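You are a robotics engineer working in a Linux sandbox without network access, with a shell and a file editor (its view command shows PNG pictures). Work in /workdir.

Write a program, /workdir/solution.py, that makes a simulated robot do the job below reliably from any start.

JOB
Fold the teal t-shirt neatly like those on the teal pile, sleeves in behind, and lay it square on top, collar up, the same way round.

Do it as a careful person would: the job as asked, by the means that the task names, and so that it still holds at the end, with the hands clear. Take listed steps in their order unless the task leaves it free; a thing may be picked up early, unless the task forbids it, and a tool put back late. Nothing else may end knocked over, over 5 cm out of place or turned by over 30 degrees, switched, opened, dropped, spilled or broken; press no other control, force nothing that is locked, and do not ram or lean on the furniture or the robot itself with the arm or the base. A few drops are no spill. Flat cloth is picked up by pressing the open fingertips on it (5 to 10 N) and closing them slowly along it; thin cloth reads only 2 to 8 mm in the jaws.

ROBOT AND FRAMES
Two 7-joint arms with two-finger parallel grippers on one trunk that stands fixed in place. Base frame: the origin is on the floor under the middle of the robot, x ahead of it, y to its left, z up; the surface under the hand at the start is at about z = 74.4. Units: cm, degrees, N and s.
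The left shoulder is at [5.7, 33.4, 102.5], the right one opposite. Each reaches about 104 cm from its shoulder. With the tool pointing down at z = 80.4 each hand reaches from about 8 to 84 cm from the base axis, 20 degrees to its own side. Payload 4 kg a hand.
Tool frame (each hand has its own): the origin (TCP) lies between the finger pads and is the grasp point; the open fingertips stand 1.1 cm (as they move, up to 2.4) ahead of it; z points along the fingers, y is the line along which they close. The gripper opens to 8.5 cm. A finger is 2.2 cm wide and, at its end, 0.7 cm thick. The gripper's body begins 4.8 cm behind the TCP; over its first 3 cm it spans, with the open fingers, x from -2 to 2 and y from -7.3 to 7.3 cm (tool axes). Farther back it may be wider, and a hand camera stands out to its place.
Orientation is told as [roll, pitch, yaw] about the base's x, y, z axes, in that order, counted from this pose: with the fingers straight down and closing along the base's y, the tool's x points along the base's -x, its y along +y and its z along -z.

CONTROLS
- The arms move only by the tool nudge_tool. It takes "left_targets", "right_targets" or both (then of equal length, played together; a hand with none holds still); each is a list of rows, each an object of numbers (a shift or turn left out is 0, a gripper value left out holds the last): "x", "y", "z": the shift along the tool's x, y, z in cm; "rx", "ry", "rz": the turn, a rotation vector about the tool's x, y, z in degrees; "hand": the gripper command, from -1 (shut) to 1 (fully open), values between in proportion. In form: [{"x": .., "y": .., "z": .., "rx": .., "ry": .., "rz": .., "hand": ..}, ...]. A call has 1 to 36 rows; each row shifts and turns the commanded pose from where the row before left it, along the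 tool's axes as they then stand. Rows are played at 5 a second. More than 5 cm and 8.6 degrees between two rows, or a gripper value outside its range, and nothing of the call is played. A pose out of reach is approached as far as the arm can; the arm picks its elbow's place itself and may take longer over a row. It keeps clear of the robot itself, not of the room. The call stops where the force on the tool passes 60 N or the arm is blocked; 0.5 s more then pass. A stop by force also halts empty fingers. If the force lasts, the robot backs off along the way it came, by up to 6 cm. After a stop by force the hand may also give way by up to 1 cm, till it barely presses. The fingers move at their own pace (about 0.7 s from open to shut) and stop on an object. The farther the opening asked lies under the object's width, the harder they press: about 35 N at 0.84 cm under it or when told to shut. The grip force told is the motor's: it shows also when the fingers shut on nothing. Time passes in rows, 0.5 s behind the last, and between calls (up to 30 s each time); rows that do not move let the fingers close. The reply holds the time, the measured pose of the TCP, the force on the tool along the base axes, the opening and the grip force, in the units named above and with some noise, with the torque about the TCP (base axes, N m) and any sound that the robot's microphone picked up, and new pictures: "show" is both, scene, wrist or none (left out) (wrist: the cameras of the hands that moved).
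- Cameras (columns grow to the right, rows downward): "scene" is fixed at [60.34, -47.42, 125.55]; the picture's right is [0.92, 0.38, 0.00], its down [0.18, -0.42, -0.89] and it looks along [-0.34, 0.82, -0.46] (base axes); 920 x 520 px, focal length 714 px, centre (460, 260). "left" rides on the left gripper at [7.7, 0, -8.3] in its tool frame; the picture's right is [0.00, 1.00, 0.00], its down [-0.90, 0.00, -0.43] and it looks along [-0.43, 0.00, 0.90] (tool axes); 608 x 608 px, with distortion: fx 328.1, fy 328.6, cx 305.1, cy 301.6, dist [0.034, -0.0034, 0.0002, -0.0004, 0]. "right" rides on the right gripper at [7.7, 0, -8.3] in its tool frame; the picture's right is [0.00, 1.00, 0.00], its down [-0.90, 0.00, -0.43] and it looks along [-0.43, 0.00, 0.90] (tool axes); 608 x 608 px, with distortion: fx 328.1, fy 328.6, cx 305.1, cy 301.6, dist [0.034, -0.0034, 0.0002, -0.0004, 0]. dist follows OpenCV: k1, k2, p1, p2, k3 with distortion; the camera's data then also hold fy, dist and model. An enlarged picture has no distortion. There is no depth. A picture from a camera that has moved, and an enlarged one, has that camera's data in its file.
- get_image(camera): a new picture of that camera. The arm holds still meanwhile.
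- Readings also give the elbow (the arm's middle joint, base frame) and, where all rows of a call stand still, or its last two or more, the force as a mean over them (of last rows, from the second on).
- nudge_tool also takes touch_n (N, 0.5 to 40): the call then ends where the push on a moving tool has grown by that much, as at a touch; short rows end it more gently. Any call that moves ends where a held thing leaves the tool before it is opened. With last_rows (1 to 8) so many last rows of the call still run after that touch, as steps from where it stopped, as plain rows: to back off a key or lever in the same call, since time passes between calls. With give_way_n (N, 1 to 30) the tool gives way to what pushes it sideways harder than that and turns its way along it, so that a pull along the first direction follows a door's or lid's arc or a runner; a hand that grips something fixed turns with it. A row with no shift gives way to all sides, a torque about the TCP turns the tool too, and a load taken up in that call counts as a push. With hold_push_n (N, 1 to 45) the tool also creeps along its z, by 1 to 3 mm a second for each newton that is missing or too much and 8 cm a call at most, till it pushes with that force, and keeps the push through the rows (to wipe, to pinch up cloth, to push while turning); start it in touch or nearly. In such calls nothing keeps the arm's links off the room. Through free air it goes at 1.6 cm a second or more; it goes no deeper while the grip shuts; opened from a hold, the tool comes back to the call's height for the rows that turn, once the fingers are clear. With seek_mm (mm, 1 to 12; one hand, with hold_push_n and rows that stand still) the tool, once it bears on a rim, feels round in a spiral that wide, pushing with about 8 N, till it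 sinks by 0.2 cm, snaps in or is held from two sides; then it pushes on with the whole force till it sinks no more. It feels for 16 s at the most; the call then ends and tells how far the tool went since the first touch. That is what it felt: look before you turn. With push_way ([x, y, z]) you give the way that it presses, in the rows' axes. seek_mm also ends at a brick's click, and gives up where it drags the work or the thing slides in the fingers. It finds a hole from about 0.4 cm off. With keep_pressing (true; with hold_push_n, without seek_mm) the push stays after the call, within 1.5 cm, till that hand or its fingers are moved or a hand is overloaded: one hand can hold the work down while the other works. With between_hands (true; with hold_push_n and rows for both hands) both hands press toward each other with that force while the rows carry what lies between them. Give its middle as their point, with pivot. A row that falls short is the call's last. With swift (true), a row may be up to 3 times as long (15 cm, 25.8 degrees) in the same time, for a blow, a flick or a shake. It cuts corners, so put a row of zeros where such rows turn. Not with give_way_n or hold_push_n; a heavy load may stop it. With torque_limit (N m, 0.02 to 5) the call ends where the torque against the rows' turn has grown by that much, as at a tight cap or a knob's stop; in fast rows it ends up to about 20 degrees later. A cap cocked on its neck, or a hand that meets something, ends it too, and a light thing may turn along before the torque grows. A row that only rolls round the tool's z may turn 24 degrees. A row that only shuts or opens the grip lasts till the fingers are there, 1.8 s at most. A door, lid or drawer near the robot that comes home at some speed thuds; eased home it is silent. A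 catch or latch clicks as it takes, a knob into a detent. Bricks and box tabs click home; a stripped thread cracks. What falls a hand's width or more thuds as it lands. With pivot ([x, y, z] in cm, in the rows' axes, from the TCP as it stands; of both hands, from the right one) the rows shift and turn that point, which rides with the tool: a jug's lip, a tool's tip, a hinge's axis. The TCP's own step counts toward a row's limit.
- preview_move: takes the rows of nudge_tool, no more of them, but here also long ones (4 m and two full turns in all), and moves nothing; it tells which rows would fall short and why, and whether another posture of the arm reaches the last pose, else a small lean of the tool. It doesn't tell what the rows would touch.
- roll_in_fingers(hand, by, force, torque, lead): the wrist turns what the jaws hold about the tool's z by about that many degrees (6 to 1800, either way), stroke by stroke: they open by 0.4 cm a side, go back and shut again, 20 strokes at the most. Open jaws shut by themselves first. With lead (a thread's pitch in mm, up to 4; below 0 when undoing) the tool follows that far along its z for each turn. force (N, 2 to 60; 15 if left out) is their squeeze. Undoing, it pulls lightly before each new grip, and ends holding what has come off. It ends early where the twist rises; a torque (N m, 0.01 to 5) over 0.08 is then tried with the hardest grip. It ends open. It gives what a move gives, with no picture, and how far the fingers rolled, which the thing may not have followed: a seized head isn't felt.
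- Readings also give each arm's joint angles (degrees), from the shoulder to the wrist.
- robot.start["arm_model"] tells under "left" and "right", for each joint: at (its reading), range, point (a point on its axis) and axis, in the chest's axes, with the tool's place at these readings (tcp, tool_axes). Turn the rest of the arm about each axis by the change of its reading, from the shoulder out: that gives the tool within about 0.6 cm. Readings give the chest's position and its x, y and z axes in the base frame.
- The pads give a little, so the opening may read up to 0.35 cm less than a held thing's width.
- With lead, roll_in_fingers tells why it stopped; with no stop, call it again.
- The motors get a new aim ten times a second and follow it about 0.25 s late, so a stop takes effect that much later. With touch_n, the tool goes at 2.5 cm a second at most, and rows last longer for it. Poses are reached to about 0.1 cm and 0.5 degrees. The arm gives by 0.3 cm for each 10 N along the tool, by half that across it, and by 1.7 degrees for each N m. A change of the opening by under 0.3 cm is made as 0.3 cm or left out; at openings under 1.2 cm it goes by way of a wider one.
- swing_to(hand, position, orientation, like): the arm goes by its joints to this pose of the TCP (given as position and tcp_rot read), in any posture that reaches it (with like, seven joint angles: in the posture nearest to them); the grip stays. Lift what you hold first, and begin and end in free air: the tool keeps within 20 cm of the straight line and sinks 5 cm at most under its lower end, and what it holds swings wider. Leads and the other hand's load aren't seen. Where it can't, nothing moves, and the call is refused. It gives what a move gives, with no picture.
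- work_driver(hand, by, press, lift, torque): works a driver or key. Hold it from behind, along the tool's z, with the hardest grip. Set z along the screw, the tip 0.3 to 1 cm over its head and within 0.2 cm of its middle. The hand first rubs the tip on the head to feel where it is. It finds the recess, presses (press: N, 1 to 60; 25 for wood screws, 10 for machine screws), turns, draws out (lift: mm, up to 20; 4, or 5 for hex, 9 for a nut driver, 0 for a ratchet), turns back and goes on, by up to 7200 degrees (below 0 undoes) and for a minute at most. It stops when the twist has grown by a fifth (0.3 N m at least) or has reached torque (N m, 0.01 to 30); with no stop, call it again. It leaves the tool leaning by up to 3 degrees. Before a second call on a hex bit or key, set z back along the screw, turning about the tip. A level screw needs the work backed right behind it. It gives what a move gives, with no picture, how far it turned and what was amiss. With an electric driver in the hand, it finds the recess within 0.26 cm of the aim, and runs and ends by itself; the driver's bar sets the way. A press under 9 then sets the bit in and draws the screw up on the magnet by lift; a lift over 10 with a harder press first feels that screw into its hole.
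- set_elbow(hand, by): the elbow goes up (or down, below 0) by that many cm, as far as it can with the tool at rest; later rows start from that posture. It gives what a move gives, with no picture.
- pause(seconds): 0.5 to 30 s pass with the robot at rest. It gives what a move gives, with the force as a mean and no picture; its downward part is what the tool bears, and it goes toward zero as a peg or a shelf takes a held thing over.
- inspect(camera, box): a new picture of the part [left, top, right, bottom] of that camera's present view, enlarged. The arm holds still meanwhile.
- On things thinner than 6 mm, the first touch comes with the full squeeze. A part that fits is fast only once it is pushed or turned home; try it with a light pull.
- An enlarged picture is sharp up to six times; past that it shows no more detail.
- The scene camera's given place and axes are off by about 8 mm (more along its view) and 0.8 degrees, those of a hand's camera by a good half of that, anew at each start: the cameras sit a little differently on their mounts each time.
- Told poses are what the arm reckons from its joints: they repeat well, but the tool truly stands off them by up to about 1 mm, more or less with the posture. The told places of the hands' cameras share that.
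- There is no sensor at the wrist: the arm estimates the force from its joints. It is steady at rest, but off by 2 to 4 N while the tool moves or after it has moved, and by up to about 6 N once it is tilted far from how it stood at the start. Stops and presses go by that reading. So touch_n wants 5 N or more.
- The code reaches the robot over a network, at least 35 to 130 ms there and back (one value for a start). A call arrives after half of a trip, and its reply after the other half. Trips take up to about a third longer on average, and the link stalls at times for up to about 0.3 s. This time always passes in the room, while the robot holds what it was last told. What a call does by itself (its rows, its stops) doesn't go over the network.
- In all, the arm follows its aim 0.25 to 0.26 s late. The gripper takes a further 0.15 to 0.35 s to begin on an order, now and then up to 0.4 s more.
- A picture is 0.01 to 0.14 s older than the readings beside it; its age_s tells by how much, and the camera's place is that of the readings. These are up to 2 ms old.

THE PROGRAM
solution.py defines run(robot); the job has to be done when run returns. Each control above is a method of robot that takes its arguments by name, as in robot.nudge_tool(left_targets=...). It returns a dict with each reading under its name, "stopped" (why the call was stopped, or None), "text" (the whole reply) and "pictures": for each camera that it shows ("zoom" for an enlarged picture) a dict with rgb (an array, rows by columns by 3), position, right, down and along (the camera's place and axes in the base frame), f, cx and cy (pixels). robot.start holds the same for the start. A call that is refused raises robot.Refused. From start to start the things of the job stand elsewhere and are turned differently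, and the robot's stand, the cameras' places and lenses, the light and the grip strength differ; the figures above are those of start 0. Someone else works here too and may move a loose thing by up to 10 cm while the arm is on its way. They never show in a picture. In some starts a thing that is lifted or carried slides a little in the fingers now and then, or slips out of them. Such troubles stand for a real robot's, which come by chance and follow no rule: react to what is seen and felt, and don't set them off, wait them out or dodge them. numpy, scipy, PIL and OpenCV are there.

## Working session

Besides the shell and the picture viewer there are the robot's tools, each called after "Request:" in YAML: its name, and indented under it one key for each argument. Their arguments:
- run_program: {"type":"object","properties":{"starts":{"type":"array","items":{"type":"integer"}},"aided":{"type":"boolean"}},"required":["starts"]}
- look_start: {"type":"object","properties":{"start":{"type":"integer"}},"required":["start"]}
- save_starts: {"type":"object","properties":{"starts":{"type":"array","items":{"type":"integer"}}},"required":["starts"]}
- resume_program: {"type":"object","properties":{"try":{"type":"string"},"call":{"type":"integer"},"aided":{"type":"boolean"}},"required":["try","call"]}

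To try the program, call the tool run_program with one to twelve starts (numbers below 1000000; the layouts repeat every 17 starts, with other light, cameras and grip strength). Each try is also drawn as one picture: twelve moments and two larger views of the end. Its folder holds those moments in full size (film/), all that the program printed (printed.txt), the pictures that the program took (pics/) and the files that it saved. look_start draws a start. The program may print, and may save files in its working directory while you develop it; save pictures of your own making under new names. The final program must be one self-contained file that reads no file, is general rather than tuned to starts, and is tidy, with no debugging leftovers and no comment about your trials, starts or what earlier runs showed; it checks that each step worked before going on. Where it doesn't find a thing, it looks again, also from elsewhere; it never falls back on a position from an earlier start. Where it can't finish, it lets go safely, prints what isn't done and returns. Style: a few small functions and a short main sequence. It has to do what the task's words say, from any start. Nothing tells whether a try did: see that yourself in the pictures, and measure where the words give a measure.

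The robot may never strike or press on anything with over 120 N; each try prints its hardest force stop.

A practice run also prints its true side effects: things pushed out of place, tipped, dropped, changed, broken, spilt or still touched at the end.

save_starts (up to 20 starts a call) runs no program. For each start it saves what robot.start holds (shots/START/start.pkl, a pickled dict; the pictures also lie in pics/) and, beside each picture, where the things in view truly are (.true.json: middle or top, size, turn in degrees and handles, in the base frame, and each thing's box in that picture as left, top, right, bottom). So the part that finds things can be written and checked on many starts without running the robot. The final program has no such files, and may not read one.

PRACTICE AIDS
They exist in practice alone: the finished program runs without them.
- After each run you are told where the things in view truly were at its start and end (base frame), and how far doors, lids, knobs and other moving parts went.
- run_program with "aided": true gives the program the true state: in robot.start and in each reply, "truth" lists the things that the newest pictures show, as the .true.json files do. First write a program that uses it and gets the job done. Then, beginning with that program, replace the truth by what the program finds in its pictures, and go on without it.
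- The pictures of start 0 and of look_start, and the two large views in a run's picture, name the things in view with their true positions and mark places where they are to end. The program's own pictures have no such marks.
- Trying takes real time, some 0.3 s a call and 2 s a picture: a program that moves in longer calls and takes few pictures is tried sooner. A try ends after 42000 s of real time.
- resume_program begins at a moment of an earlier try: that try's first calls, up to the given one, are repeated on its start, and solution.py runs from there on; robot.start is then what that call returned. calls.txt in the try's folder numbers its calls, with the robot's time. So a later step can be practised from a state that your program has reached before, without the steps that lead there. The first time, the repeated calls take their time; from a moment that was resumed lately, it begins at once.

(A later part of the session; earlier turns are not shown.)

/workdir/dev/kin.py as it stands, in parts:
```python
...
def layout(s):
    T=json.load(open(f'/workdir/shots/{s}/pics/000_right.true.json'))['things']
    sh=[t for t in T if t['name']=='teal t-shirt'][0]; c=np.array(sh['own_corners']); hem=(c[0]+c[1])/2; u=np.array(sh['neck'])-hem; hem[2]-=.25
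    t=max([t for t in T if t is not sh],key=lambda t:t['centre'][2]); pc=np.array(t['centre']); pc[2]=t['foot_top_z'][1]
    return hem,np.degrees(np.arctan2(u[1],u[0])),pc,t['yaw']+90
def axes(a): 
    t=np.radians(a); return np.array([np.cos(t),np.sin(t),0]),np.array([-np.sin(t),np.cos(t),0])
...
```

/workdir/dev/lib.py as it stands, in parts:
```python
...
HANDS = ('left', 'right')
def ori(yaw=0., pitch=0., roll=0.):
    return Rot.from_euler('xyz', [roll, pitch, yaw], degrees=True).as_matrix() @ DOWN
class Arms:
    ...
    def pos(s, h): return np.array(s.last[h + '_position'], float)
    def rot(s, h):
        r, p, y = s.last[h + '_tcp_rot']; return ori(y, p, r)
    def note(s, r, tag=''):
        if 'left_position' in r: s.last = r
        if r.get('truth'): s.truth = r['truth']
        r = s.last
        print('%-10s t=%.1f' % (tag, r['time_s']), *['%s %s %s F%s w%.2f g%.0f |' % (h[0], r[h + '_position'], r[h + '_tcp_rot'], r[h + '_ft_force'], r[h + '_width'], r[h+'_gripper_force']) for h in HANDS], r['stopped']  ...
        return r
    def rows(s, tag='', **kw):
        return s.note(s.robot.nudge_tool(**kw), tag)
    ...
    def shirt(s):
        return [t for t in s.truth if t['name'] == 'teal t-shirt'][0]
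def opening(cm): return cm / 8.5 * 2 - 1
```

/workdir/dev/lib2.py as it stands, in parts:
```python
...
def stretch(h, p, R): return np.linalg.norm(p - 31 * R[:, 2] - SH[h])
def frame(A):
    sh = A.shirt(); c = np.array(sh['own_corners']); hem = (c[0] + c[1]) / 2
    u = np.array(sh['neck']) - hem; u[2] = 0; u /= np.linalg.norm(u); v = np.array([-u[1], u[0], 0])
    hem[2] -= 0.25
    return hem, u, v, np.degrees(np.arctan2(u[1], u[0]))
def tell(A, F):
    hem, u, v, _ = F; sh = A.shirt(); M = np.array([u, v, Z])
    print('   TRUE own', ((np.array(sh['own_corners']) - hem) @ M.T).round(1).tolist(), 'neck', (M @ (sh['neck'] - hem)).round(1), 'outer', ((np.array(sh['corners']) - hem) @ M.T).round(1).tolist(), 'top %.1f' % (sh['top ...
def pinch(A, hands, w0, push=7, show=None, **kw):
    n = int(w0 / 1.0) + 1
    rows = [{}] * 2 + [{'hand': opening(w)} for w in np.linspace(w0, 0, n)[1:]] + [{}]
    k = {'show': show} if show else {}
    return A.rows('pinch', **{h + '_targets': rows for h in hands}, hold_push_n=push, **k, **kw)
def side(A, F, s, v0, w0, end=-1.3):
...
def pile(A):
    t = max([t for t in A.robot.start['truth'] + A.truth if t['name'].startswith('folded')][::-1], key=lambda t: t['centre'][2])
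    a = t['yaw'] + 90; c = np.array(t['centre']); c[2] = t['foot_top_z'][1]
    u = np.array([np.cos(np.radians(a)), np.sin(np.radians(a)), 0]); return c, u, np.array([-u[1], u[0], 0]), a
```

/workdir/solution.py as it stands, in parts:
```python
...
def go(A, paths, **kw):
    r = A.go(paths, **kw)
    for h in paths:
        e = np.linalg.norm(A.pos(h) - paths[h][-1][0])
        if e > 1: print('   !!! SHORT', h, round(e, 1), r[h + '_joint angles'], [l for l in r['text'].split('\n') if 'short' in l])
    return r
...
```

View /tmp/m.png

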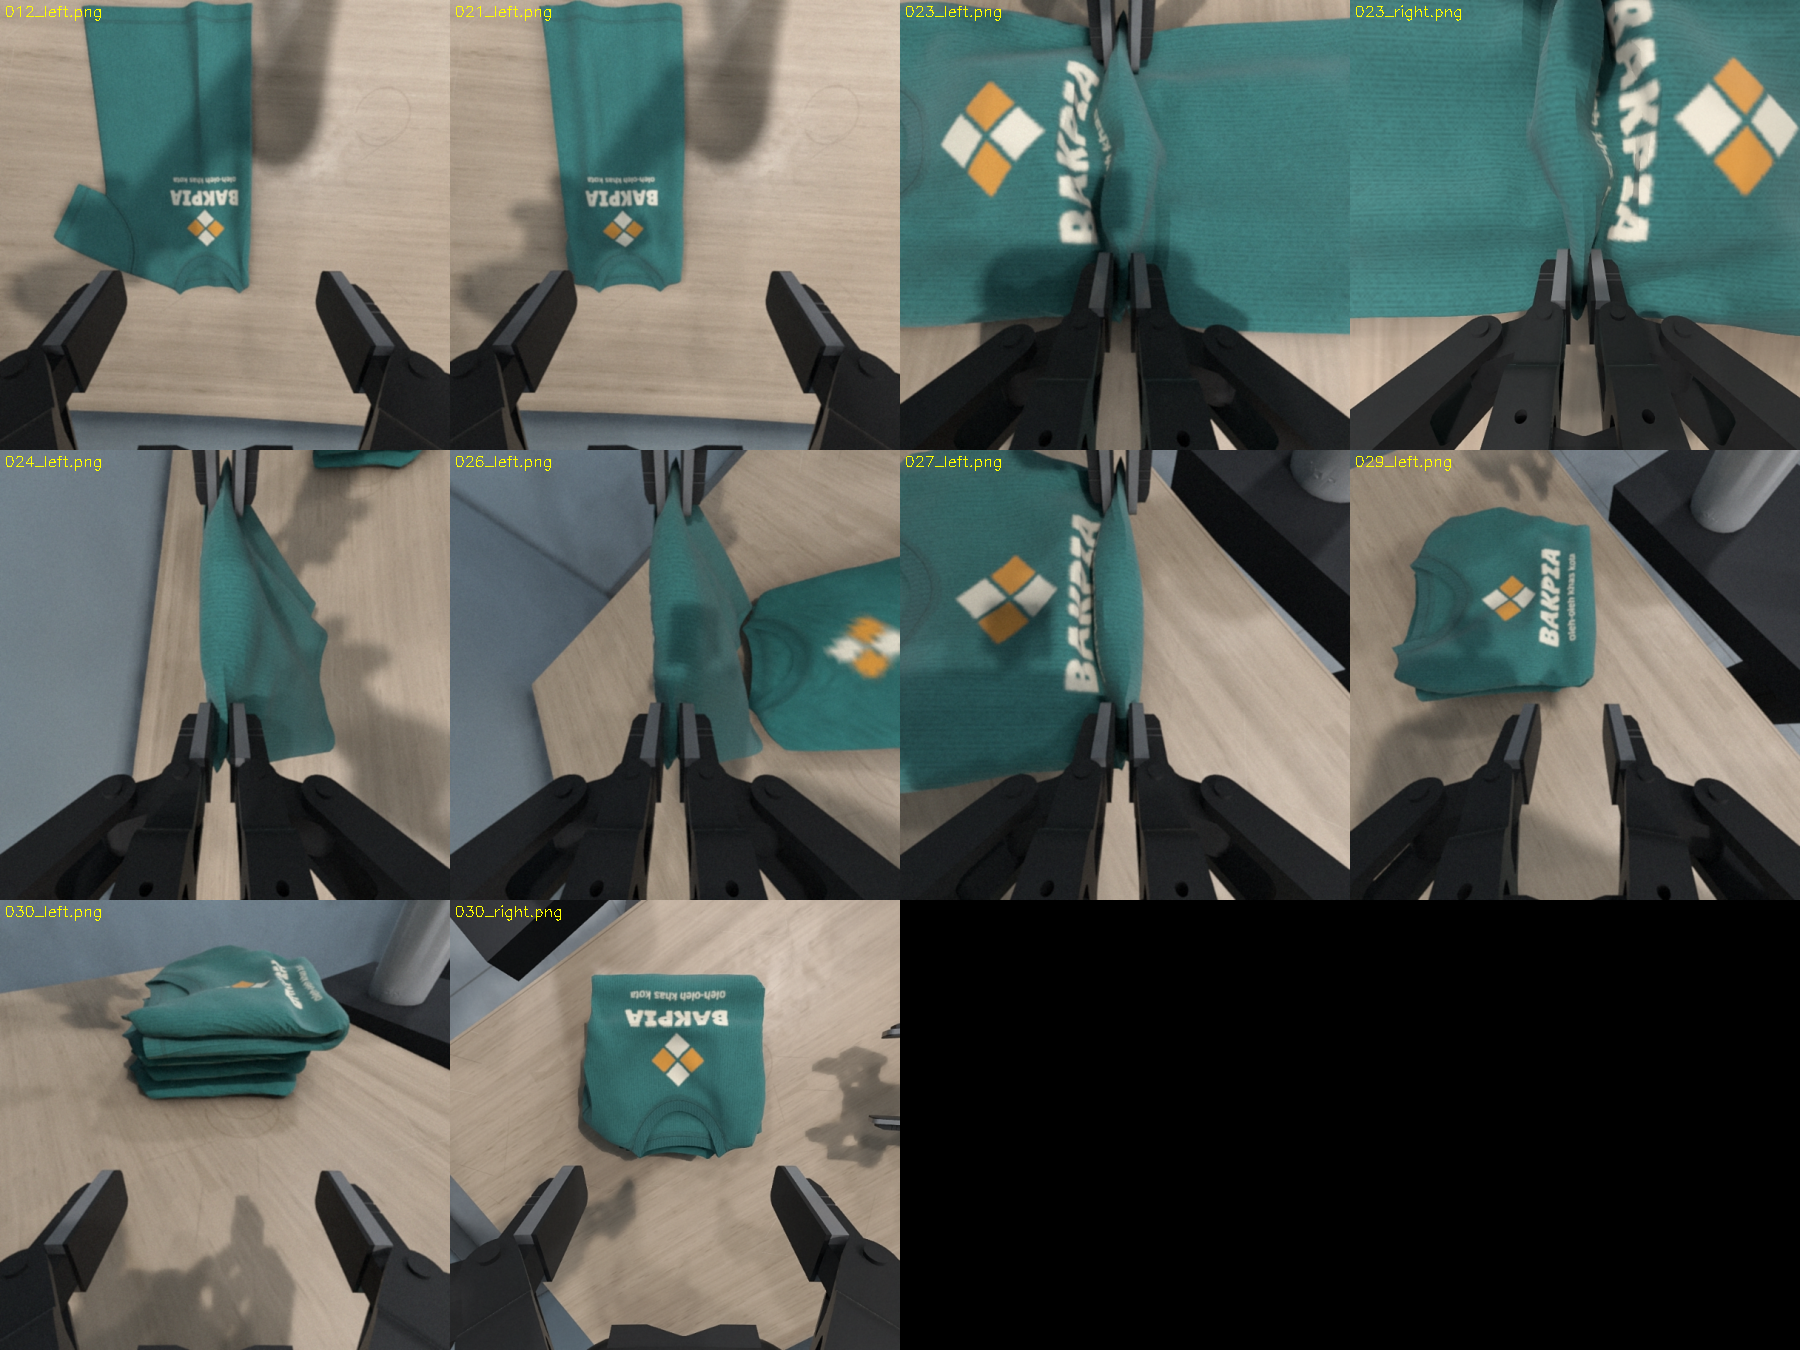

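View /tmp/m2.png

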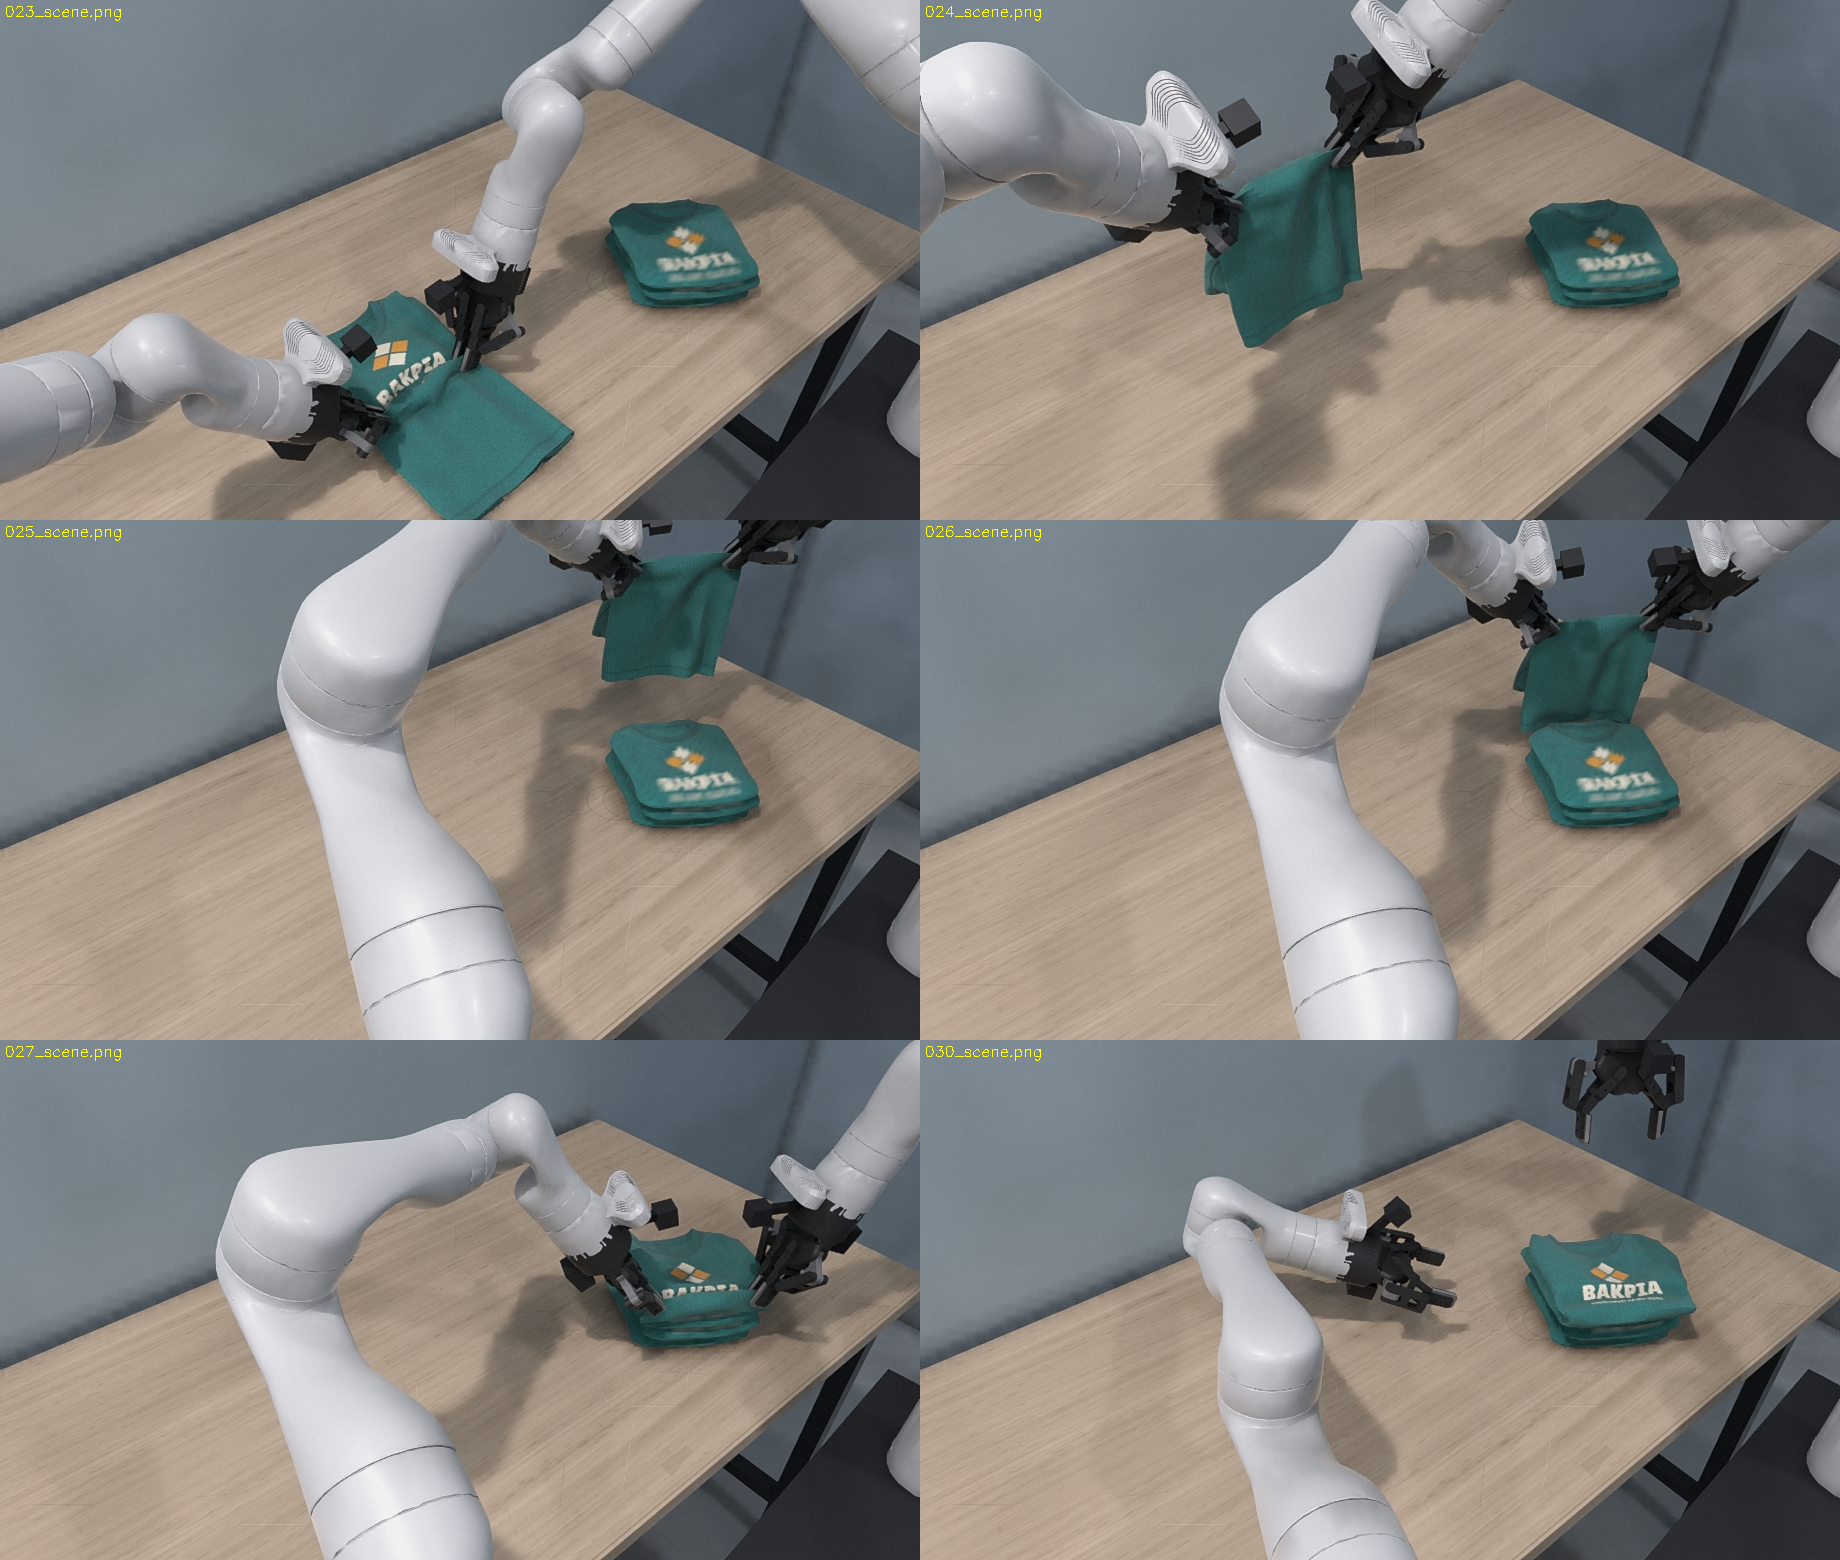

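```bash
cd /workdir/dev && python -c "
from kin import *
for s in range(17):
    hem,yaw,pc,pa=layout(s); u,v=axes(yaw); print(s,'yaw %.1f'%yaw,'hem',hem.round(1),'sh',(hem+35*u).round(0)[:2],'pile',pc.round(1),'%.0f'%pa)
"; grep TRUE ../runs/007_start{4,6,8,9,16}/printed.txt | awk 'NR%9==1||NR%9==2' | cut -c1-260
```

```text
0 yaw 1.0 hem [31.6 16.3 74.4] sh [67. 17.] pile [ 52.4 -32.5  80.5] -13
1 yaw 0.2 hem [30.3  3.4 73.4] sh [65.  4.] pile [ 49.8 -38.8  79.5] 7
2 yaw 7.9 hem [31.  11.2 73.5] sh [66. 16.] pile [ 39.8 -28.4  79.6] 16
3 yaw -1.3 hem [32.3  6.1 73.6] sh [67.  5.] pile [ 38.7 -40.7  79.8] -6
4 yaw 2.9 hem [ 31.4 -10.6  74. ] sh [66. -9.] pile [ 44.8 -51.5  80.1] -26
5 yaw 9.2 hem [32.   0.5 74.8] sh [67.  6.] pile [ 46.4 -42.4  80.9] 21
6 yaw -9.2 hem [33.5  8.2 73.7] sh [68.  3.] pile [ 44.8 -43.7  79.8] 6
7 yaw -0.8 hem [30.8  8.6 74.6] sh [66.  8.] pile [ 43.4 -35.9  80.7] -37
8 yaw 20.0 hem [32.6 -4.4 74.5] sh [65.  8.] pile [ 59.  -36.4  80.7] 8
9 yaw 1.4 hem [30. 12. 73.] sh [65. 13.] pile [ 49.1 -27.7  79.1] 22
10 yaw 13.8 hem [ 34.6 -14.4  74. ] sh [69. -6.] pile [ 54.7 -44.6  80.1] 6
11 yaw 0.2 hem [24.7 -3.8 74.4] sh [60. -4.] pile [ 36.8 -37.5  80.5] 2
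12 yaw -3.6 hem [28.9 15.7 74.6] sh [64. 14.] pile [ 47.8 -29.9  80.7] 33
13 yaw 17.4 hem [31.3 10.7 73.2] sh [65. 21.] pile [ 48.1 -23.4  79.4] -21
14 yaw -3.9 hem [35.5 -7.8 73.2] sh [ 70. -10.] pile [ 37.8 -47.2  79.3] 10
15 yaw -8.7 hem [29.2 15.  74.3] sh [64. 10.] pile [ 42.2 -28.   80.4] -13
16 yaw 16.7 hem [ 33.7 -12.2  73.5] sh [67. -2.] pile [ 44.2 -49.6  79.6] 20
../runs/007_start4/printed.txt:   TRUE own [[0.3, 2.1, 0.2], [0.1, -11.7, 0.9], [30.6, -19.7, 0.3], [30.1, -4.5, 0.1]] neck [38.1  2.7  0.2] outer [[0.1, 9.3, 1.5], [0.1, -11.7, 0.9], [30.6, -19.7, 0.3], [37.4, 10.1, 0.1]] top 1.9 0.73
../runs/007_start4/printed.txt:   TRUE own [[0.1, 1.3, 0.2], [0.5, -5.6, 0.2], [30.6, 0.9, 1.2], [29.3, 1.8, 1.6]] neck [37.8 -1.3  0.2] outer [[0.2, 6.9, 0.9], [0.3, -10.5, 1.3], [36.9, -10.3, 1.6], [36.5, 7.5, 0.4]] top 2.5 0.57
../runs/007_start6/printed.txt:   TRUE own [[0.2, 2.5, 0.2], [-0.2, -11.5, 0.2], [30.4, -19.7, 0.3], [29.8, -4.5, 0.1]] neck [38.2  3.2  0.2] outer [[-0.2, -11.5, 0.2], [30.4, -19.7, 0.3], [39.4, 8.2, 0.2], [0.1, 9.4, 1.4]] top 2.0 0.74
../runs/007_start6/printed.txt:   TRUE own [[0.2, 1.7, 0.2], [0.2, -4.8, 0.2], [29.1, 2.1, 1.0], [29.6, 3.3, 1.5]] neck [37.9 -1.6  0.5] outer [[0.2, -9.8, 1.4], [37.0, -10.0, 1.1], [37.2, 6.4, 1.0], [0.7, 7.2, 0.8]] top 2.5 0.55
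../runs/007_start8/printed.txt:   TRUE own [[-0.1, 2.4, 0.2], [-0.1, -11.6, 0.2], [30.7, -19.6, 0.3], [30.1, -4.8, 0.2]] neck [38.1  3.3  0.2] outer [[-0.1, 9.2, 1.5], [-0.1, -11.6, 0.2], [30.7, -19.6, 0.3], [39.3, 8.2, 0.5]] top 2.2 0.74
../runs/007_start8/printed.txt:   TRUE own [[-0.0, 1.4, 0.2], [0.2, -4.7, 0.2], [30.3, 1.6, 1.4], [29.4, 3.9, 1.7]] neck [37.7 -1.4  0.2] outer [[0.2, 6.8, 1.1], [0.2, -10.0, 1.2], [36.4, -10.1, 1.5], [36.3, 7.4, 0.5]] top 2.6 0.55
../runs/007_start9/printed.txt:   TRUE own [[0.4, 2.1, 0.2], [0.2, -11.9, 0.2], [30.9, -19.7, 0.3], [30.1, -4.4, 0.1]] neck [38.3  3.1  0.2] outer [[0.2, -11.9, 0.2], [30.9, -19.7, 0.3], [39.5, 8.2, 0.3], [0.4, 9.2, 1.5]] top 1.9 0.73
../runs/007_start9/printed.txt:   TRUE own [[0.3, 1.2, 0.2], [0.4, -5.0, 0.2], [30.8, 1.8, 1.6], [29.2, 3.6, 1.4]] neck [38.  -2.   0.2] outer [[0.3, -10.5, 1.0], [36.9, -11.0, 0.9], [36.6, 6.9, 0.7], [0.3, 6.7, 0.7]] top 2.4 0.56
../runs/007_start16/printed.txt:   TRUE own [[0.2, 2.7, 0.2], [-0.1, -11.4, 0.2], [30.4, -19.6, 0.2], [29.6, -3.7, 0.1]] neck [38.4  2.9  0.2] outer [[0.1, 9.1, 1.1], [-0.1, -11.4, 0.2], [30.4, -19.6, 0.2], [39.6, 7.9, 0.4]] top 2.0 0.73
../runs/007_start16/printed.txt:   TRUE own [[-0.1, 0.8, 0.2], [-0.1, -5.8, 0.2], [30.3, 1.1, 0.5], [30.2, -7.3, 0.1]] neck [37.8 -0.8  0.2] outer [[0.0, 6.3, 0.9], [0.1, -10.5, 0.2], [36.1, -10.8, 0.7], [37.1, 6.4, 1.0]] top 2.2 0.55
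```

```bash
cd /workdir && cat > dev/lib3.py <<'EOF'
import builtins
LOG = open('log.txt', 'w')
def print(*a, **k): builtins.print(*a, file=LOG, flush=True)
say = builtins.print
LIKE = [-40, 55, -90, 85, 55, 95, 133]
S = {'left': 1, 'right': -1}
def about(axis, deg): return Rot.from_rotvec(np.asarray(axis) * deg, degrees=True).as_matrix()
def tipof(R): return np.array([-1.1 * np.sign(round(R[2, 0], 1)), 0, 2.4])
TIP = np.array([-1.1, 0, 2.4])
def pose(p, R): return p - R @ TIP, R
def go(A, paths, **kw):
    r = A.go(paths, **kw)
    for h in paths:
        e = np.linalg.norm(A.pos(h) - paths[h][-1][0])
        if e > 1:
            print('   !!! SHORT', h, round(e, 1), r[h + '_joint angles'], r['text']); say('SHORT', h, round(e, 1), r['time_s'])
    return r
def over(h, p, D, yaw):
    R = ori(yaw + 90 * S[h], 25.5); return p + D * Z - R @ np.array([7.7, 0, -8.3]), R
KEEP = []
def keep(A, tag, r, F):
    KEEP.append(dict(tag=tag, F=F, truth=A.truth, pics={k: v for k, v in r['pictures'].items()}, t=r['time_s']))
    pickle.dump(KEEP, open('keep.pkl', 'wb')); print(tag); tell(A, F)
def view(A, F, tag):
    hem, u, v, yaw = F; c, pu, pv, pa = pile(A)
    r = go(A, {'left': [over('left', hem + 22 * u + 3 * v, 40, yaw)], 'right': [over('right', c, 30, 0)]}, show='both', grip=1, step=4.9, turn=8.5); keep(A, tag, r, F)
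def ready(A):
    for h in HANDS: A.note(A.robot.swing_to(hand=h, position=[48, 28 * S[h], 100], orientation=[0, 0, 0], like=LIKE), 'swing')
def side(A, F, s, uf, vf, vn, w0, ups, downs, un=3):
    """ups, downs: rows of (far outward, far height, near outward, near height)"""
    hem, u, v, yaw = F
    far, near = HANDS if (hem + 33.5 * u)[1] > 0 else HANDS[::-1]
    P = {far: hem + uf * u + vf * v, near: hem + un * u + vn * v}; R = {far: ori(yaw, -10), near: ori(yaw)}
    P = {h: P[h] - R[h] @ tipof(R[h]) for h in HANDS}
    go(A, {h: [(P[h] + 10 * Z + 10 * S[h] * v, R[h]), (P[h] + 4 * Z, None), (P[h] + .3 * Z, None)] for h in HANDS}, grip=opening(w0), step=4.9, turn=8.5)
    pinch(A, HANDS, w0)
    def way(pts):
        out = {far: [], near: []}; L = uf - un
        for a, b, c, d in pts:
            du = (L - np.sqrt(L * L - (a - c) ** 2 - (b - d) ** 2)) / 2 - .1
            out[far].append((P[far] + s * a * v + b * Z - du * u, R[far])); out[near].append((P[near] + s * c * v + d * Z + du * u, R[near]))
        return out
    keep(A, 'up', go(A, way(ups), step=2.5, show='both'), F)
    go(A, way(downs), step=1.5)
    A.rows('open', **{h + '_targets': [{'hand': opening(2.5)}] for h in HANDS})
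    go(A, {h: [(A.pos(h) + 6 * Z, R[h]), (P[h] + 14 * S[h] * v + 14 * Z, R[h])] for h in HANDS}, step=3)
def edges(A, F):
    hem, u, v, yaw = F
    vs = np.sort((np.array(A.shirt()['corners']) - hem) @ v); return {'left': vs[2:].mean(), 'right': vs[:2].mean()}
def final(A, G):
    c, pu, pv, pa = G
    A.rows('open', **{h + '_targets': [{'hand': opening(3)}] for h in HANDS})
    go(A, {h: [(A.pos(h) - 5 * A.rot(h)[:, 2], None), (A.pos(h) + 10 * Z + 6 * S[h] * pv, None)] for h in HANDS}, step=2)
    keep(A, 'end', go(A, {'left': [(c + 24 * pv + 1 * Z, ori(pa + 90, 70))], 'right': [over('right', c, 30, 0)]}, grip=1, show='both'), G)
def pile_way(G, T, half):
    c, pu, pv, pa = G
    def at(h, a, b, ph):
        while True:
            p = pose(c + half * S[h] * pv + a * pu + b * Z, about(pv, -ph) @ ori(pa + 90 * S[h], T[h]))
            if ph >= 85 or stretch(h, *p) < 70: return p
            ph += 5
    return lambda *pts: {h: [at(h, *p) for p in pts] for h in HANDS}
def cross_pinch(A, F, ug, w0, inset, T):
    hem, u, v, yaw = F; edge = edges(A, F); R = {h: ori(yaw + 90 * S[h], T[h]) for h in HANDS}
    P = {h: hem + ug * u + (edge[h] - inset * S[h]) * v for h in HANDS}
    go(A, {h: [pose(P[h] + 10 * S[h] * v + 12 * Z, R[h]), pose(P[h] + 4 * Z, R[h]), pose(P[h] + .5 * Z, R[h])] for h in HANDS}, grip=opening(w0), step=4.9)
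    t = np.radians((T['left'] + T['right']) / 2)
    keep(A, 'pinched', pinch(A, HANDS, w0, show='both', push_way=[-np.sin(t), 0, np.cos(t)]), F)
    return P, R
def half_A(A, F, w0, inset, ug=19, spread=.2, aend=-8, ph1=0):
    hem, u, v, yaw = F; G = pile(A); T = {'left': 40, 'right': 20}
    P, R = cross_pinch(A, F, ug, w0, inset, T); way = pile_way(G, T, (P['left'] - P['right']) @ v / 2 + spread)
    go(A, {h: [pose(P[h] + spread * S[h] * v + a * u + b * Z, about(v, -ph) @ R[h]) for a, b, ph in ((1, 4, 0), (4, 16, 10), (4, 26, 15))] for h in HANDS}, step=2.5)
    keep(A, 'hover', go(A, way((13, 21, 15)), step=3, turn=6, show='both'), G)
    go(A, way((13, 13.5, 15), (9.5, 13.5, 15), (3.5, 8, ph1), (-2, 3, ph1), (aend, 1.2, ph1)), step=1.5, turn=5)
    final(A, G)
def half_B(A, F, w0, inset, ug=35):
    hem, u, v, yaw = F; G = pile(A); T = {'left': 35, 'right': 25}
    P, R = cross_pinch(A, F, ug, w0, inset, T); way = pile_way(G, T, (P['left'] - P['right']) @ v / 2 + .3)
    go(A, {h: [pose(P[h] + .3 * S[h] * v + a * u + b * Z, about(v, -ph) @ R[h]) for a, b, ph in ((-2, 4, 0), (-14, 25, 20), (-14, 43, 40))] for h in HANDS}, step=3)
    keep(A, 'hover', go(A, way((13, 37, 40), (13, 30.5, 40), (9.5, 30.5, 40)), step=2, turn=6, show='both'), G)
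    keep(A, 'mid', go(A, way((4, 27, 20), (-8, 16.5, 0)), step=1.5, turn=6, show='both'), G)
    go(A, way((-5, 14, 0), (0, 9, 0), (4, 3, 0), (4.7, 1.2, 0)), step=1.5, turn=5)
    final(A, G)
EOF
cat > dev/e6.py <<'EOF'
def run(robot):
    A = Arms(robot); F = frame(A); hem, u, v, yaw = F
    cfg = {(1, 16): ('N', 'A', 5.5), (0, 3): ('N', 'A', 7.5), (8, 11): ('N2', 'A', 7.5), (9, 0): ('N2', 'A', 5.5),
           (-9, 8): ('C', 'A', 5.5), (-1, 9): ('C', 'A', 7.5), (20, -4): ('C2', 'A', 7.5), (1, 12): ('C2', 'A', 5.5),
           (-1, 6): ('N', 'B', 4), (0, -4): ('C', 'B', 4), (3, -11): ('C2', 'B', 4), (-9, 15): ('N2', 'B', 4)}
    sv, hv, w0 = min(cfg.items(), key=lambda k: abs(k[0][0] - yaw) + abs(k[0][1] - hem[1]))[1]
    say('cfg', sv, hv, w0)
    ready(A); view(A, F, 'flat')
    neck = lambda: (A.shirt()['neck'] - hem) @ v
    up1 = [(-3, 4, -3, 4), (-16, 16, -11, 11)]
    down = lambda e, f: [(-4, 3, -4, 3), (e - 1, 1.3, f - 1, 1.3), (e, .6, f, .6)]
    if sv[0] == 'N':
        side(A, F, 1, 33, 7.5, 8, 3.5, up1, down(1.5, 1.5)); view(A, F, 'one'); n = neck()
        up2 = [(-1, 5, -1, 4), (-4, 10, -3.5, 7.5), (-8, 13.6, -7, 9), (-15, 14, -11, 9.5)] if sv == 'N' else [(-1, 5, -1, 5), (-3, 11, -3, 9), (-7, 15, -6, 11), (-15, 15, -12, 11)]
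        side(A, F, -1, 33, n - 8.3, n - 8.7, 3.5, up2, down(1, 1))
    else:
        side(A, F, 1, 33, 6.8, 7.3, 3.5, up1, down(2, 2)); view(A, F, 'one'); n = neck()
        up2 = [(-2, 4, -2, 4), (-9, 12, -7, 8), (-15, 14, -11, 9.5)]
        side(A, F, -1, 30, n - (8.3 if sv == 'C' else 8.8), n - 8.7, 5.5 if sv == 'C' else 6.5, up2, down(1, 1), un=2)
    view(A, F, 'two')
    if hv == 'A': half_A(A, F, w0, 1.5, aend=-10.6 + w0 / 2)
    else: half_B(A, F, w0, 1.5)
EOF
cat dev/lib.py dev/lib2.py dev/lib3.py dev/e6.py > solution.py; python -m py_compile solution.py
```

```text
(no output)
```

Request:
run_program:
  starts: [17,18,19,22,23,24,25,26,20,28,21,32]
  aided: true

```text
start 17: the program ran to its end; ended at 99 s after 25 calls; force stops 0; side effects: none; picture: runs/008_start17/film.png
truly, at the start (base frame, cm): teal t-shirt middle [52.0, 16.7, 75.2], its own corners (two of the hem, then the upper outer ends) [[31.3, 31.4, 75.1], [31.8, 1.2, 75.2], [62.5, -6.2, 75.2], [61.7, 39.9, 75.2]], the middle of its top edge [70.0, 17.0, 75.1], 100% lying open; folded teal t-shirt middle [52.4, -32.5, 80.0], turned -103.0 degrees; folded teal t-shirt middle [51.9, -33.3, 78.0], turned -102.0 degrees; folded teal t-shirt middle [52.5, -32.8, 75.9], turned -104.0 degrees
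truly, at the end (base frame, cm): teal t-shirt middle [51.5, -32.3, 82.2], its own corners (two of the hem, then the upper outer ends) [[61.5, -28.9, 81.5], [58.2, -38.3, 81.7], [57.3, -30.9, 82.2], [56.8, -36.6, 81.7]], the middle of its top edge [61.3, -34.0, 81.2], 29% lying open; folded teal t-shirt middle [52.4, -32.5, 80.0], turned -103.0 degrees; folded teal t-shirt middle [51.9, -33.3, 78.0], turned -102.0 degrees; folded teal t-shirt middle [52.5, -32.8, 75.9], turned -104.0 degrees
cfg N A 5.5

start 18: the program ran to its end; ended at 75 s after 25 calls; force stops 0; side effects: none; picture: runs/008_start18/film.png
truly, at the start (base frame, cm): teal t-shirt middle [50.8, 3.5, 75.1], its own corners (two of the hem, then the upper outer ends) [[30.2, 18.5, 75.1], [30.4, -11.6, 75.1], [61.0, -19.5, 75.2], [60.8, 26.6, 75.2]], the middle of its top edge [68.8, 3.6, 75.1], 100% lying open; folded teal t-shirt middle [49.8, -38.8, 80.0], turned -83.0 degrees; folded teal t-shirt middle [49.8, -39.2, 77.9], turned -82.0 degrees; folded teal t-shirt middle [50.3, -38.5, 75.9], turned -84.0 degrees
truly, at the end (base frame, cm): teal t-shirt middle [48.9, -38.8, 82.2], its own corners (two of the hem, then the upper outer ends) [[55.9, -32.5, 81.6], [58.1, -42.4, 81.9], [54.6, -36.4, 82.4], [56.1, -38.3, 81.7]], the middle of its top edge [58.6, -38.3, 81.2], 30% lying open; folded teal t-shirt middle [49.8, -38.8, 80.0], turned -83.0 degrees; folded teal t-shirt middle [49.8, -39.2, 77.9], turned -82.0 degrees; folded teal t-shirt middle [50.3, -38.5, 75.9], turned -84.0 degrees
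cfg N A 7.5

start 19: the program ran to its end; ended at 98 s after 25 calls; force stops 0; side effects: none; picture: runs/008_start19/film.png
truly, at the start (base frame, cm): teal t-shirt middle [51.3, 14.0, 73.6], its own corners (two of the hem, then the upper outer ends) [[29.0, 26.1, 73.5], [33.1, -3.7, 73.6], [64.5, -7.4, 73.7], [58.2, 38.2, 73.7]], the middle of its top edge [69.2, 16.5, 73.5], 100% lying open; folded teal t-shirt middle [39.8, -28.4, 78.4], turned -74.0 degrees; folded teal t-shirt middle [39.8, -28.7, 76.4], turned -73.0 degrees; folded teal t-shirt middle [40.2, -28.0, 74.4], turned -75.0 degrees
truly, at the end (base frame, cm): teal t-shirt middle [39.3, -28.8, 80.7], its own corners (two of the hem, then the upper outer ends) [[45.9, -21.8, 80.0], [47.8, -30.8, 79.9], [45.3, -23.8, 80.8], [45.4, -31.7, 80.6]], the middle of its top edge [48.9, -25.4, 79.6], 28% lying open; folded teal t-shirt middle [39.8, -28.4, 78.4], turned -74.0 degrees; folded teal t-shirt middle [39.8, -28.7, 76.4], turned -73.0 degrees; folded teal t-shirt middle [40.2, -28.0, 74.4], turned -75.0 degrees
cfg N2 A 7.5

start 22: the program ran to its end; ended at 83 s after 25 calls; force stops 0; side effects: none; picture: runs/008_start22/film.png
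truly, at the start (base frame, cm): teal t-shirt middle [52.2, 3.7, 74.1], its own corners (two of the hem, then the upper outer ends) [[29.6, 15.3, 74.1], [34.3, -14.4, 74.1], [65.8, -17.4, 74.2], [58.5, 28.0, 74.2]], the middle of its top edge [70.0, 6.5, 74.0], 100% lying open; folded teal t-shirt middle [46.4, -42.4, 79.0], turned -69.0 degrees; folded teal t-shirt middle [46.5, -42.8, 76.9], turned -68.0 degrees; folded teal t-shirt middle [46.8, -41.9, 74.9], turned -71.0 degrees
truly, at the end (base frame, cm): teal t-shirt middle [45.6, -42.8, 81.3], its own corners (two of the hem, then the upper outer ends) [[51.9, -35.2, 80.5], [55.2, -43.7, 81.4], [49.7, -39.6, 81.4], [52.5, -41.8, 80.9]], the middle of its top edge [54.7, -39.4, 80.4], 28% lying open; folded teal t-shirt middle [46.4, -42.4, 79.0], turned -69.0 degrees; folded teal t-shirt middle [46.5, -42.8, 76.9], turned -68.0 degrees; folded teal t-shirt middle [46.8, -41.9, 74.9], turned -71.0 degrees
cfg N2 A 5.5

start 23: the program ran to its end; ended at 89 s after 25 calls; force stops 0; side effects: none; picture: runs/008_start23/film.png
truly, at the start (base frame, cm): teal t-shirt middle [53.7, 4.9, 74.8], its own corners (two of the hem, then the upper outer ends) [[35.9, 23.0, 74.8], [31.1, -6.7, 74.8], [60.0, -19.5, 74.9], [67.3, 26.0, 74.9]], the middle of its top edge [71.5, 2.0, 74.8], 100% lying open; folded teal t-shirt middle [44.8, -43.7, 79.7], turned -84.0 degrees; folded teal t-shirt middle [44.7, -44.0, 77.6], turned -83.0 degrees; folded teal t-shirt middle [45.2, -43.4, 75.6], turned -85.0 degrees
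truly, at the end (base frame, cm): teal t-shirt middle [43.5, -44.3, 82.0], its own corners (two of the hem, then the upper outer ends) [[52.2, -36.7, 81.3], [53.3, -52.3, 82.3], [44.5, -44.5, 82.2], [47.3, -48.6, 82.4]], the middle of its top edge [53.0, -42.8, 80.8], 29% lying open; folded teal t-shirt middle [44.8, -43.7, 79.7], turned -84.0 degrees; folded teal t-shirt middle [44.7, -44.0, 77.6], turned -83.0 degrees; folded teal t-shirt middle [45.2, -43.4, 75.6], turned -85.0 degrees
cfg C A 5.5

start 24: the program ran to its end; ended at 85 s after 25 calls; force stops 0; side effects: none; picture: runs/008_start24/film.png
truly, at the start (base frame, cm): teal t-shirt middle [51.3, 8.4, 73.4], its own corners (two of the hem, then the upper outer ends) [[31.0, 23.7, 73.4], [30.6, -6.4, 73.5], [61.1, -14.8, 73.5], [61.7, 31.3, 73.5]], the middle of its top edge [69.3, 8.1, 73.4], 100% lying open; folded teal t-shirt middle [43.4, -35.9, 78.3], turned -127.0 degrees; folded teal t-shirt middle [42.3, -36.1, 76.2], turned -126.0 degrees; folded teal t-shirt middle [43.1, -35.8, 74.2], turned -129.0 degrees
truly, at the end (base frame, cm): teal t-shirt middle [41.9, -36.1, 80.7], its own corners (two of the hem, then the upper outer ends) [[52.2, -38.3, 79.8], [42.7, -47.1, 78.9], [48.3, -36.8, 81.1], [43.1, -41.8, 80.2]], the middle of its top edge [50.9, -39.8, 79.8], 27% lying open; folded teal t-shirt middle [43.4, -35.8, 78.3], turned -127.0 degrees; folded teal t-shirt middle [42.3, -36.1, 76.2], turned -126.0 degrees; folded teal t-shirt middle [43.1, -35.8, 74.2], turned -129.0 degrees
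cfg C A 7.5
SHORT left 1.9 84.5

start 25: the program ran to its end; ended at 83 s after 25 calls; force stops 0; side effects: none; picture: runs/008_start25/film.png
truly, at the start (base frame, cm): teal t-shirt middle [51.9, 2.6, 73.6], its own corners (two of the hem, then the upper outer ends) [[27.5, 9.8, 73.5], [37.7, -18.5, 73.6], [69.2, -15.6, 73.6], [53.5, 27.7, 73.6]], the middle of its top edge [68.8, 8.8, 73.5], 100% lying open; folded teal t-shirt middle [59.0, -36.4, 78.4], turned -82.0 degrees; folded teal t-shirt middle [59.1, -37.1, 76.4], turned -81.0 degrees; folded teal t-shirt middle [59.6, -36.4, 74.3], turned -83.0 degrees
truly, at the end (base frame, cm): teal t-shirt middle [58.4, -36.8, 80.8], its own corners (two of the hem, then the upper outer ends) [[66.7, -29.7, 80.0], [67.7, -42.5, 80.4], [62.4, -35.7, 80.0], [65.4, -36.5, 80.5]], the middle of its top edge [67.4, -34.8, 79.9], 29% lying open; folded teal t-shirt middle [59.0, -36.4, 78.4], turned -82.0 degrees; folded teal t-shirt middle [59.1, -37.1, 76.4], turned -81.0 degrees; folded teal t-shirt middle [59.6, -36.4, 74.3], turned -83.0 degrees
cfg C2 A 7.5

start 26: the program crashed; ended at 0 s after 1 calls; force stops 0; side effects: none; picture: runs/008_start26/film.png
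truly, at the start (base frame, cm): teal t-shirt middle [50.6, 12.6, 73.6], its own corners (two of the hem, then the upper outer ends) [[29.7, 27.1, 73.5], [30.4, -3.0, 73.6], [61.2, -10.2, 73.6], [60.1, 35.8, 73.6]], the middle of its top edge [68.6, 13.0, 73.5], 100% lying open; folded teal t-shirt middle [49.1, -27.7, 78.4], turned -68.0 degrees; folded teal t-shirt middle [49.1, -28.0, 76.4], turned -67.0 degrees; folded teal t-shirt middle [49.4, -27.2, 74.3], turned -70.0 degrees
truly, at the end (base frame, cm): teal t-shirt middle [50.6, 12.6, 73.6], its own corners (two of the hem, then the upper outer ends) [[29.7, 27.1, 73.5], [30.4, -3.0, 73.6], [61.2, -10.2, 73.6], [60.1, 35.8, 73.6]], the middle of its top edge [68.6, 13.0, 73.5], 100% lying open; folded teal t-shirt middle [49.1, -27.7, 78.4], turned -68.0 degrees; folded teal t-shirt middle [49.1, -28.0, 76.4], turned -67.0 degrees; folded teal t-shirt middle [49.4, -27.2, 74.3], turned -70.0 degrees
cfg C2 A 5.5
Traceback (most recent call last):
  File "solution.py", line 177, in run
    ready(A); view(A, F, 'flat')
    ~~~~~^^^
  File "solution.py", line 113, in ready
    for h in HANDS: A.note(A.robot.swing_to(hand=h, position=[48, 28 * S[h], 100], orientation=[0, 0, 0], like=LIKE), 'swing')
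                           ~~~~~~~~~~~~~~~~^^^^^^^^^^^^^^^^^^^^^^^^^^^^^^^^^^^^^^^^^^^^^^^^^^^^^^^^^^^^^^^^^^^^^^^^^
Refused: it found no way there; nothing moved

start 20: the program ran to its end; ended at 98 s after 26 calls; force stops 0; side effects: none; picture: runs/008_start20/film.png
truly, at the start (base frame, cm): teal t-shirt middle [52.8, 5.6, 74.0], its own corners (two of the hem, then the upper outer ends) [[32.6, 21.1, 73.9], [32.0, -9.0, 74.0], [62.4, -17.6, 74.0], [63.4, 28.4, 74.0]], the middle of its top edge [70.8, 5.2, 73.9], 100% lying open; folded teal t-shirt middle [38.7, -40.7, 78.8], turned -96.0 degrees; folded teal t-shirt middle [38.6, -41.4, 76.7], turned -95.0 degrees; folded teal t-shirt middle [39.1, -40.9, 74.7], turned -97.0 degrees
truly, at the end (base frame, cm): teal t-shirt middle [40.0, -40.7, 80.5], its own corners (two of the hem, then the upper outer ends) [[47.1, -32.3, 73.9], [48.6, -49.2, 76.1], [35.4, -41.3, 80.9], [34.6, -30.2, 76.7]], the middle of its top edge [45.1, -41.2, 80.8], 34% lying open; folded teal t-shirt middle [38.7, -40.7, 78.8], turned -96.0 degrees; folded teal t-shirt middle [38.6, -41.4, 76.7], turned -95.0 degrees; folded teal t-shirt middle [39.1, -40.9, 74.7], turned -97.0 degrees
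cfg N B 4

start 28: the program ran to its end; ended at 91 s after 26 calls; force stops 0; side effects: none; picture: runs/008_start28/film.png
truly, at the start (base frame, cm): teal t-shirt middle [45.2, -3.7, 73.6], its own corners (two of the hem, then the upper outer ends) [[24.7, 11.3, 73.6], [24.7, -18.8, 73.6], [55.3, -26.7, 73.7], [55.2, 19.4, 73.7]], the middle of its top edge [63.2, -3.6, 73.5], 100% lying open; folded teal t-shirt middle [36.8, -37.5, 78.5], turned -88.0 degrees; folded teal t-shirt middle [37.3, -37.3, 74.4], turned -89.0 degrees
truly, at the end (base frame, cm): teal t-shirt middle [38.5, -37.6, 80.9], its own corners (two of the hem, then the upper outer ends) [[44.3, -29.0, 74.1], [46.1, -42.0, 79.6], [34.5, -39.7, 81.9], [38.3, -30.3, 81.2]], the middle of its top edge [45.0, -39.2, 81.7], 29% lying open; folded teal t-shirt middle [36.8, -37.5, 78.5], turned -88.0 degrees; folded teal t-shirt middle [36.8, -37.9, 76.4], turned -87.0 degrees; folded teal t-shirt middle [37.3, -37.3, 74.4], turned -89.0 degrees
cfg C B 4

start 21: the program ran to its end; ended at 95 s after 26 calls; force stops 0; side effects: none; picture: runs/008_start21/film.png
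truly, at the start (base frame, cm): teal t-shirt middle [51.9, -9.6, 74.6], its own corners (two of the hem, then the upper outer ends) [[30.7, 4.4, 74.5], [32.2, -25.7, 74.6], [63.2, -32.1, 74.6], [60.8, 13.9, 74.6]], the middle of its top edge [69.9, -8.7, 74.5], 100% lying open; folded teal t-shirt middle [44.7, -51.6, 79.4], turned -116.0 degrees; folded teal t-shirt middle [44.0, -52.2, 77.4], turned -114.0 degrees; folded teal t-shirt middle [44.8, -51.8, 75.3], turned -117.0 degrees
truly, at the end (base frame, cm): teal t-shirt middle [45.9, -51.6, 81.3], its own corners (two of the hem, then the upper outer ends) [[55.2, -45.1, 74.5], [49.8, -61.9, 77.9], [41.9, -52.5, 82.7], [44.3, -39.4, 75.6]], the middle of its top edge [50.6, -55.6, 81.4], 32% lying open; folded teal t-shirt middle [44.7, -51.5, 79.4], turned -116.0 degrees; folded teal t-shirt middle [44.0, -52.2, 77.4], turned -114.0 degrees; folded teal t-shirt middle [44.8, -51.8, 75.3], turned -117.0 degrees
cfg C2 B 4

start 32: the program ran to its end; ended at 92 s after 26 calls; force stops 0; side effects: none; picture: runs/008_start32/film.png
truly, at the start (base frame, cm): teal t-shirt middle [49.5, 11.9, 74.6], its own corners (two of the hem, then the upper outer ends) [[31.6, 29.9, 74.5], [26.9, 0.2, 74.6], [55.9, -12.4, 74.6], [63.0, 33.1, 74.6]], the middle of its top edge [67.3, 9.2, 74.5], 100% lying open; folded teal t-shirt middle [42.2, -28.0, 79.4], turned -103.0 degrees; folded teal t-shirt middle [41.9, -28.7, 77.4], turned -102.0 degrees; folded teal t-shirt middle [42.5, -28.2, 75.3], turned -105.0 degrees
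truly, at the end (base frame, cm): teal t-shirt middle [43.3, -28.2, 81.7], its own corners (two of the hem, then the upper outer ends) [[52.7, -20.1, 74.5], [51.5, -35.2, 77.7], [41.7, -24.9, 82.0], [41.9, -26.6, 81.0]], the middle of its top edge [48.6, -30.2, 81.4], 30% lying open; folded teal t-shirt middle [42.2, -28.0, 79.4], turned -103.0 degrees; folded teal t-shirt middle [41.9, -28.7, 77.4], turned -102.0 degrees; folded teal t-shirt middle [42.5, -28.2, 75.3], turned -105.0 degrees
cfg N2 B 4
```

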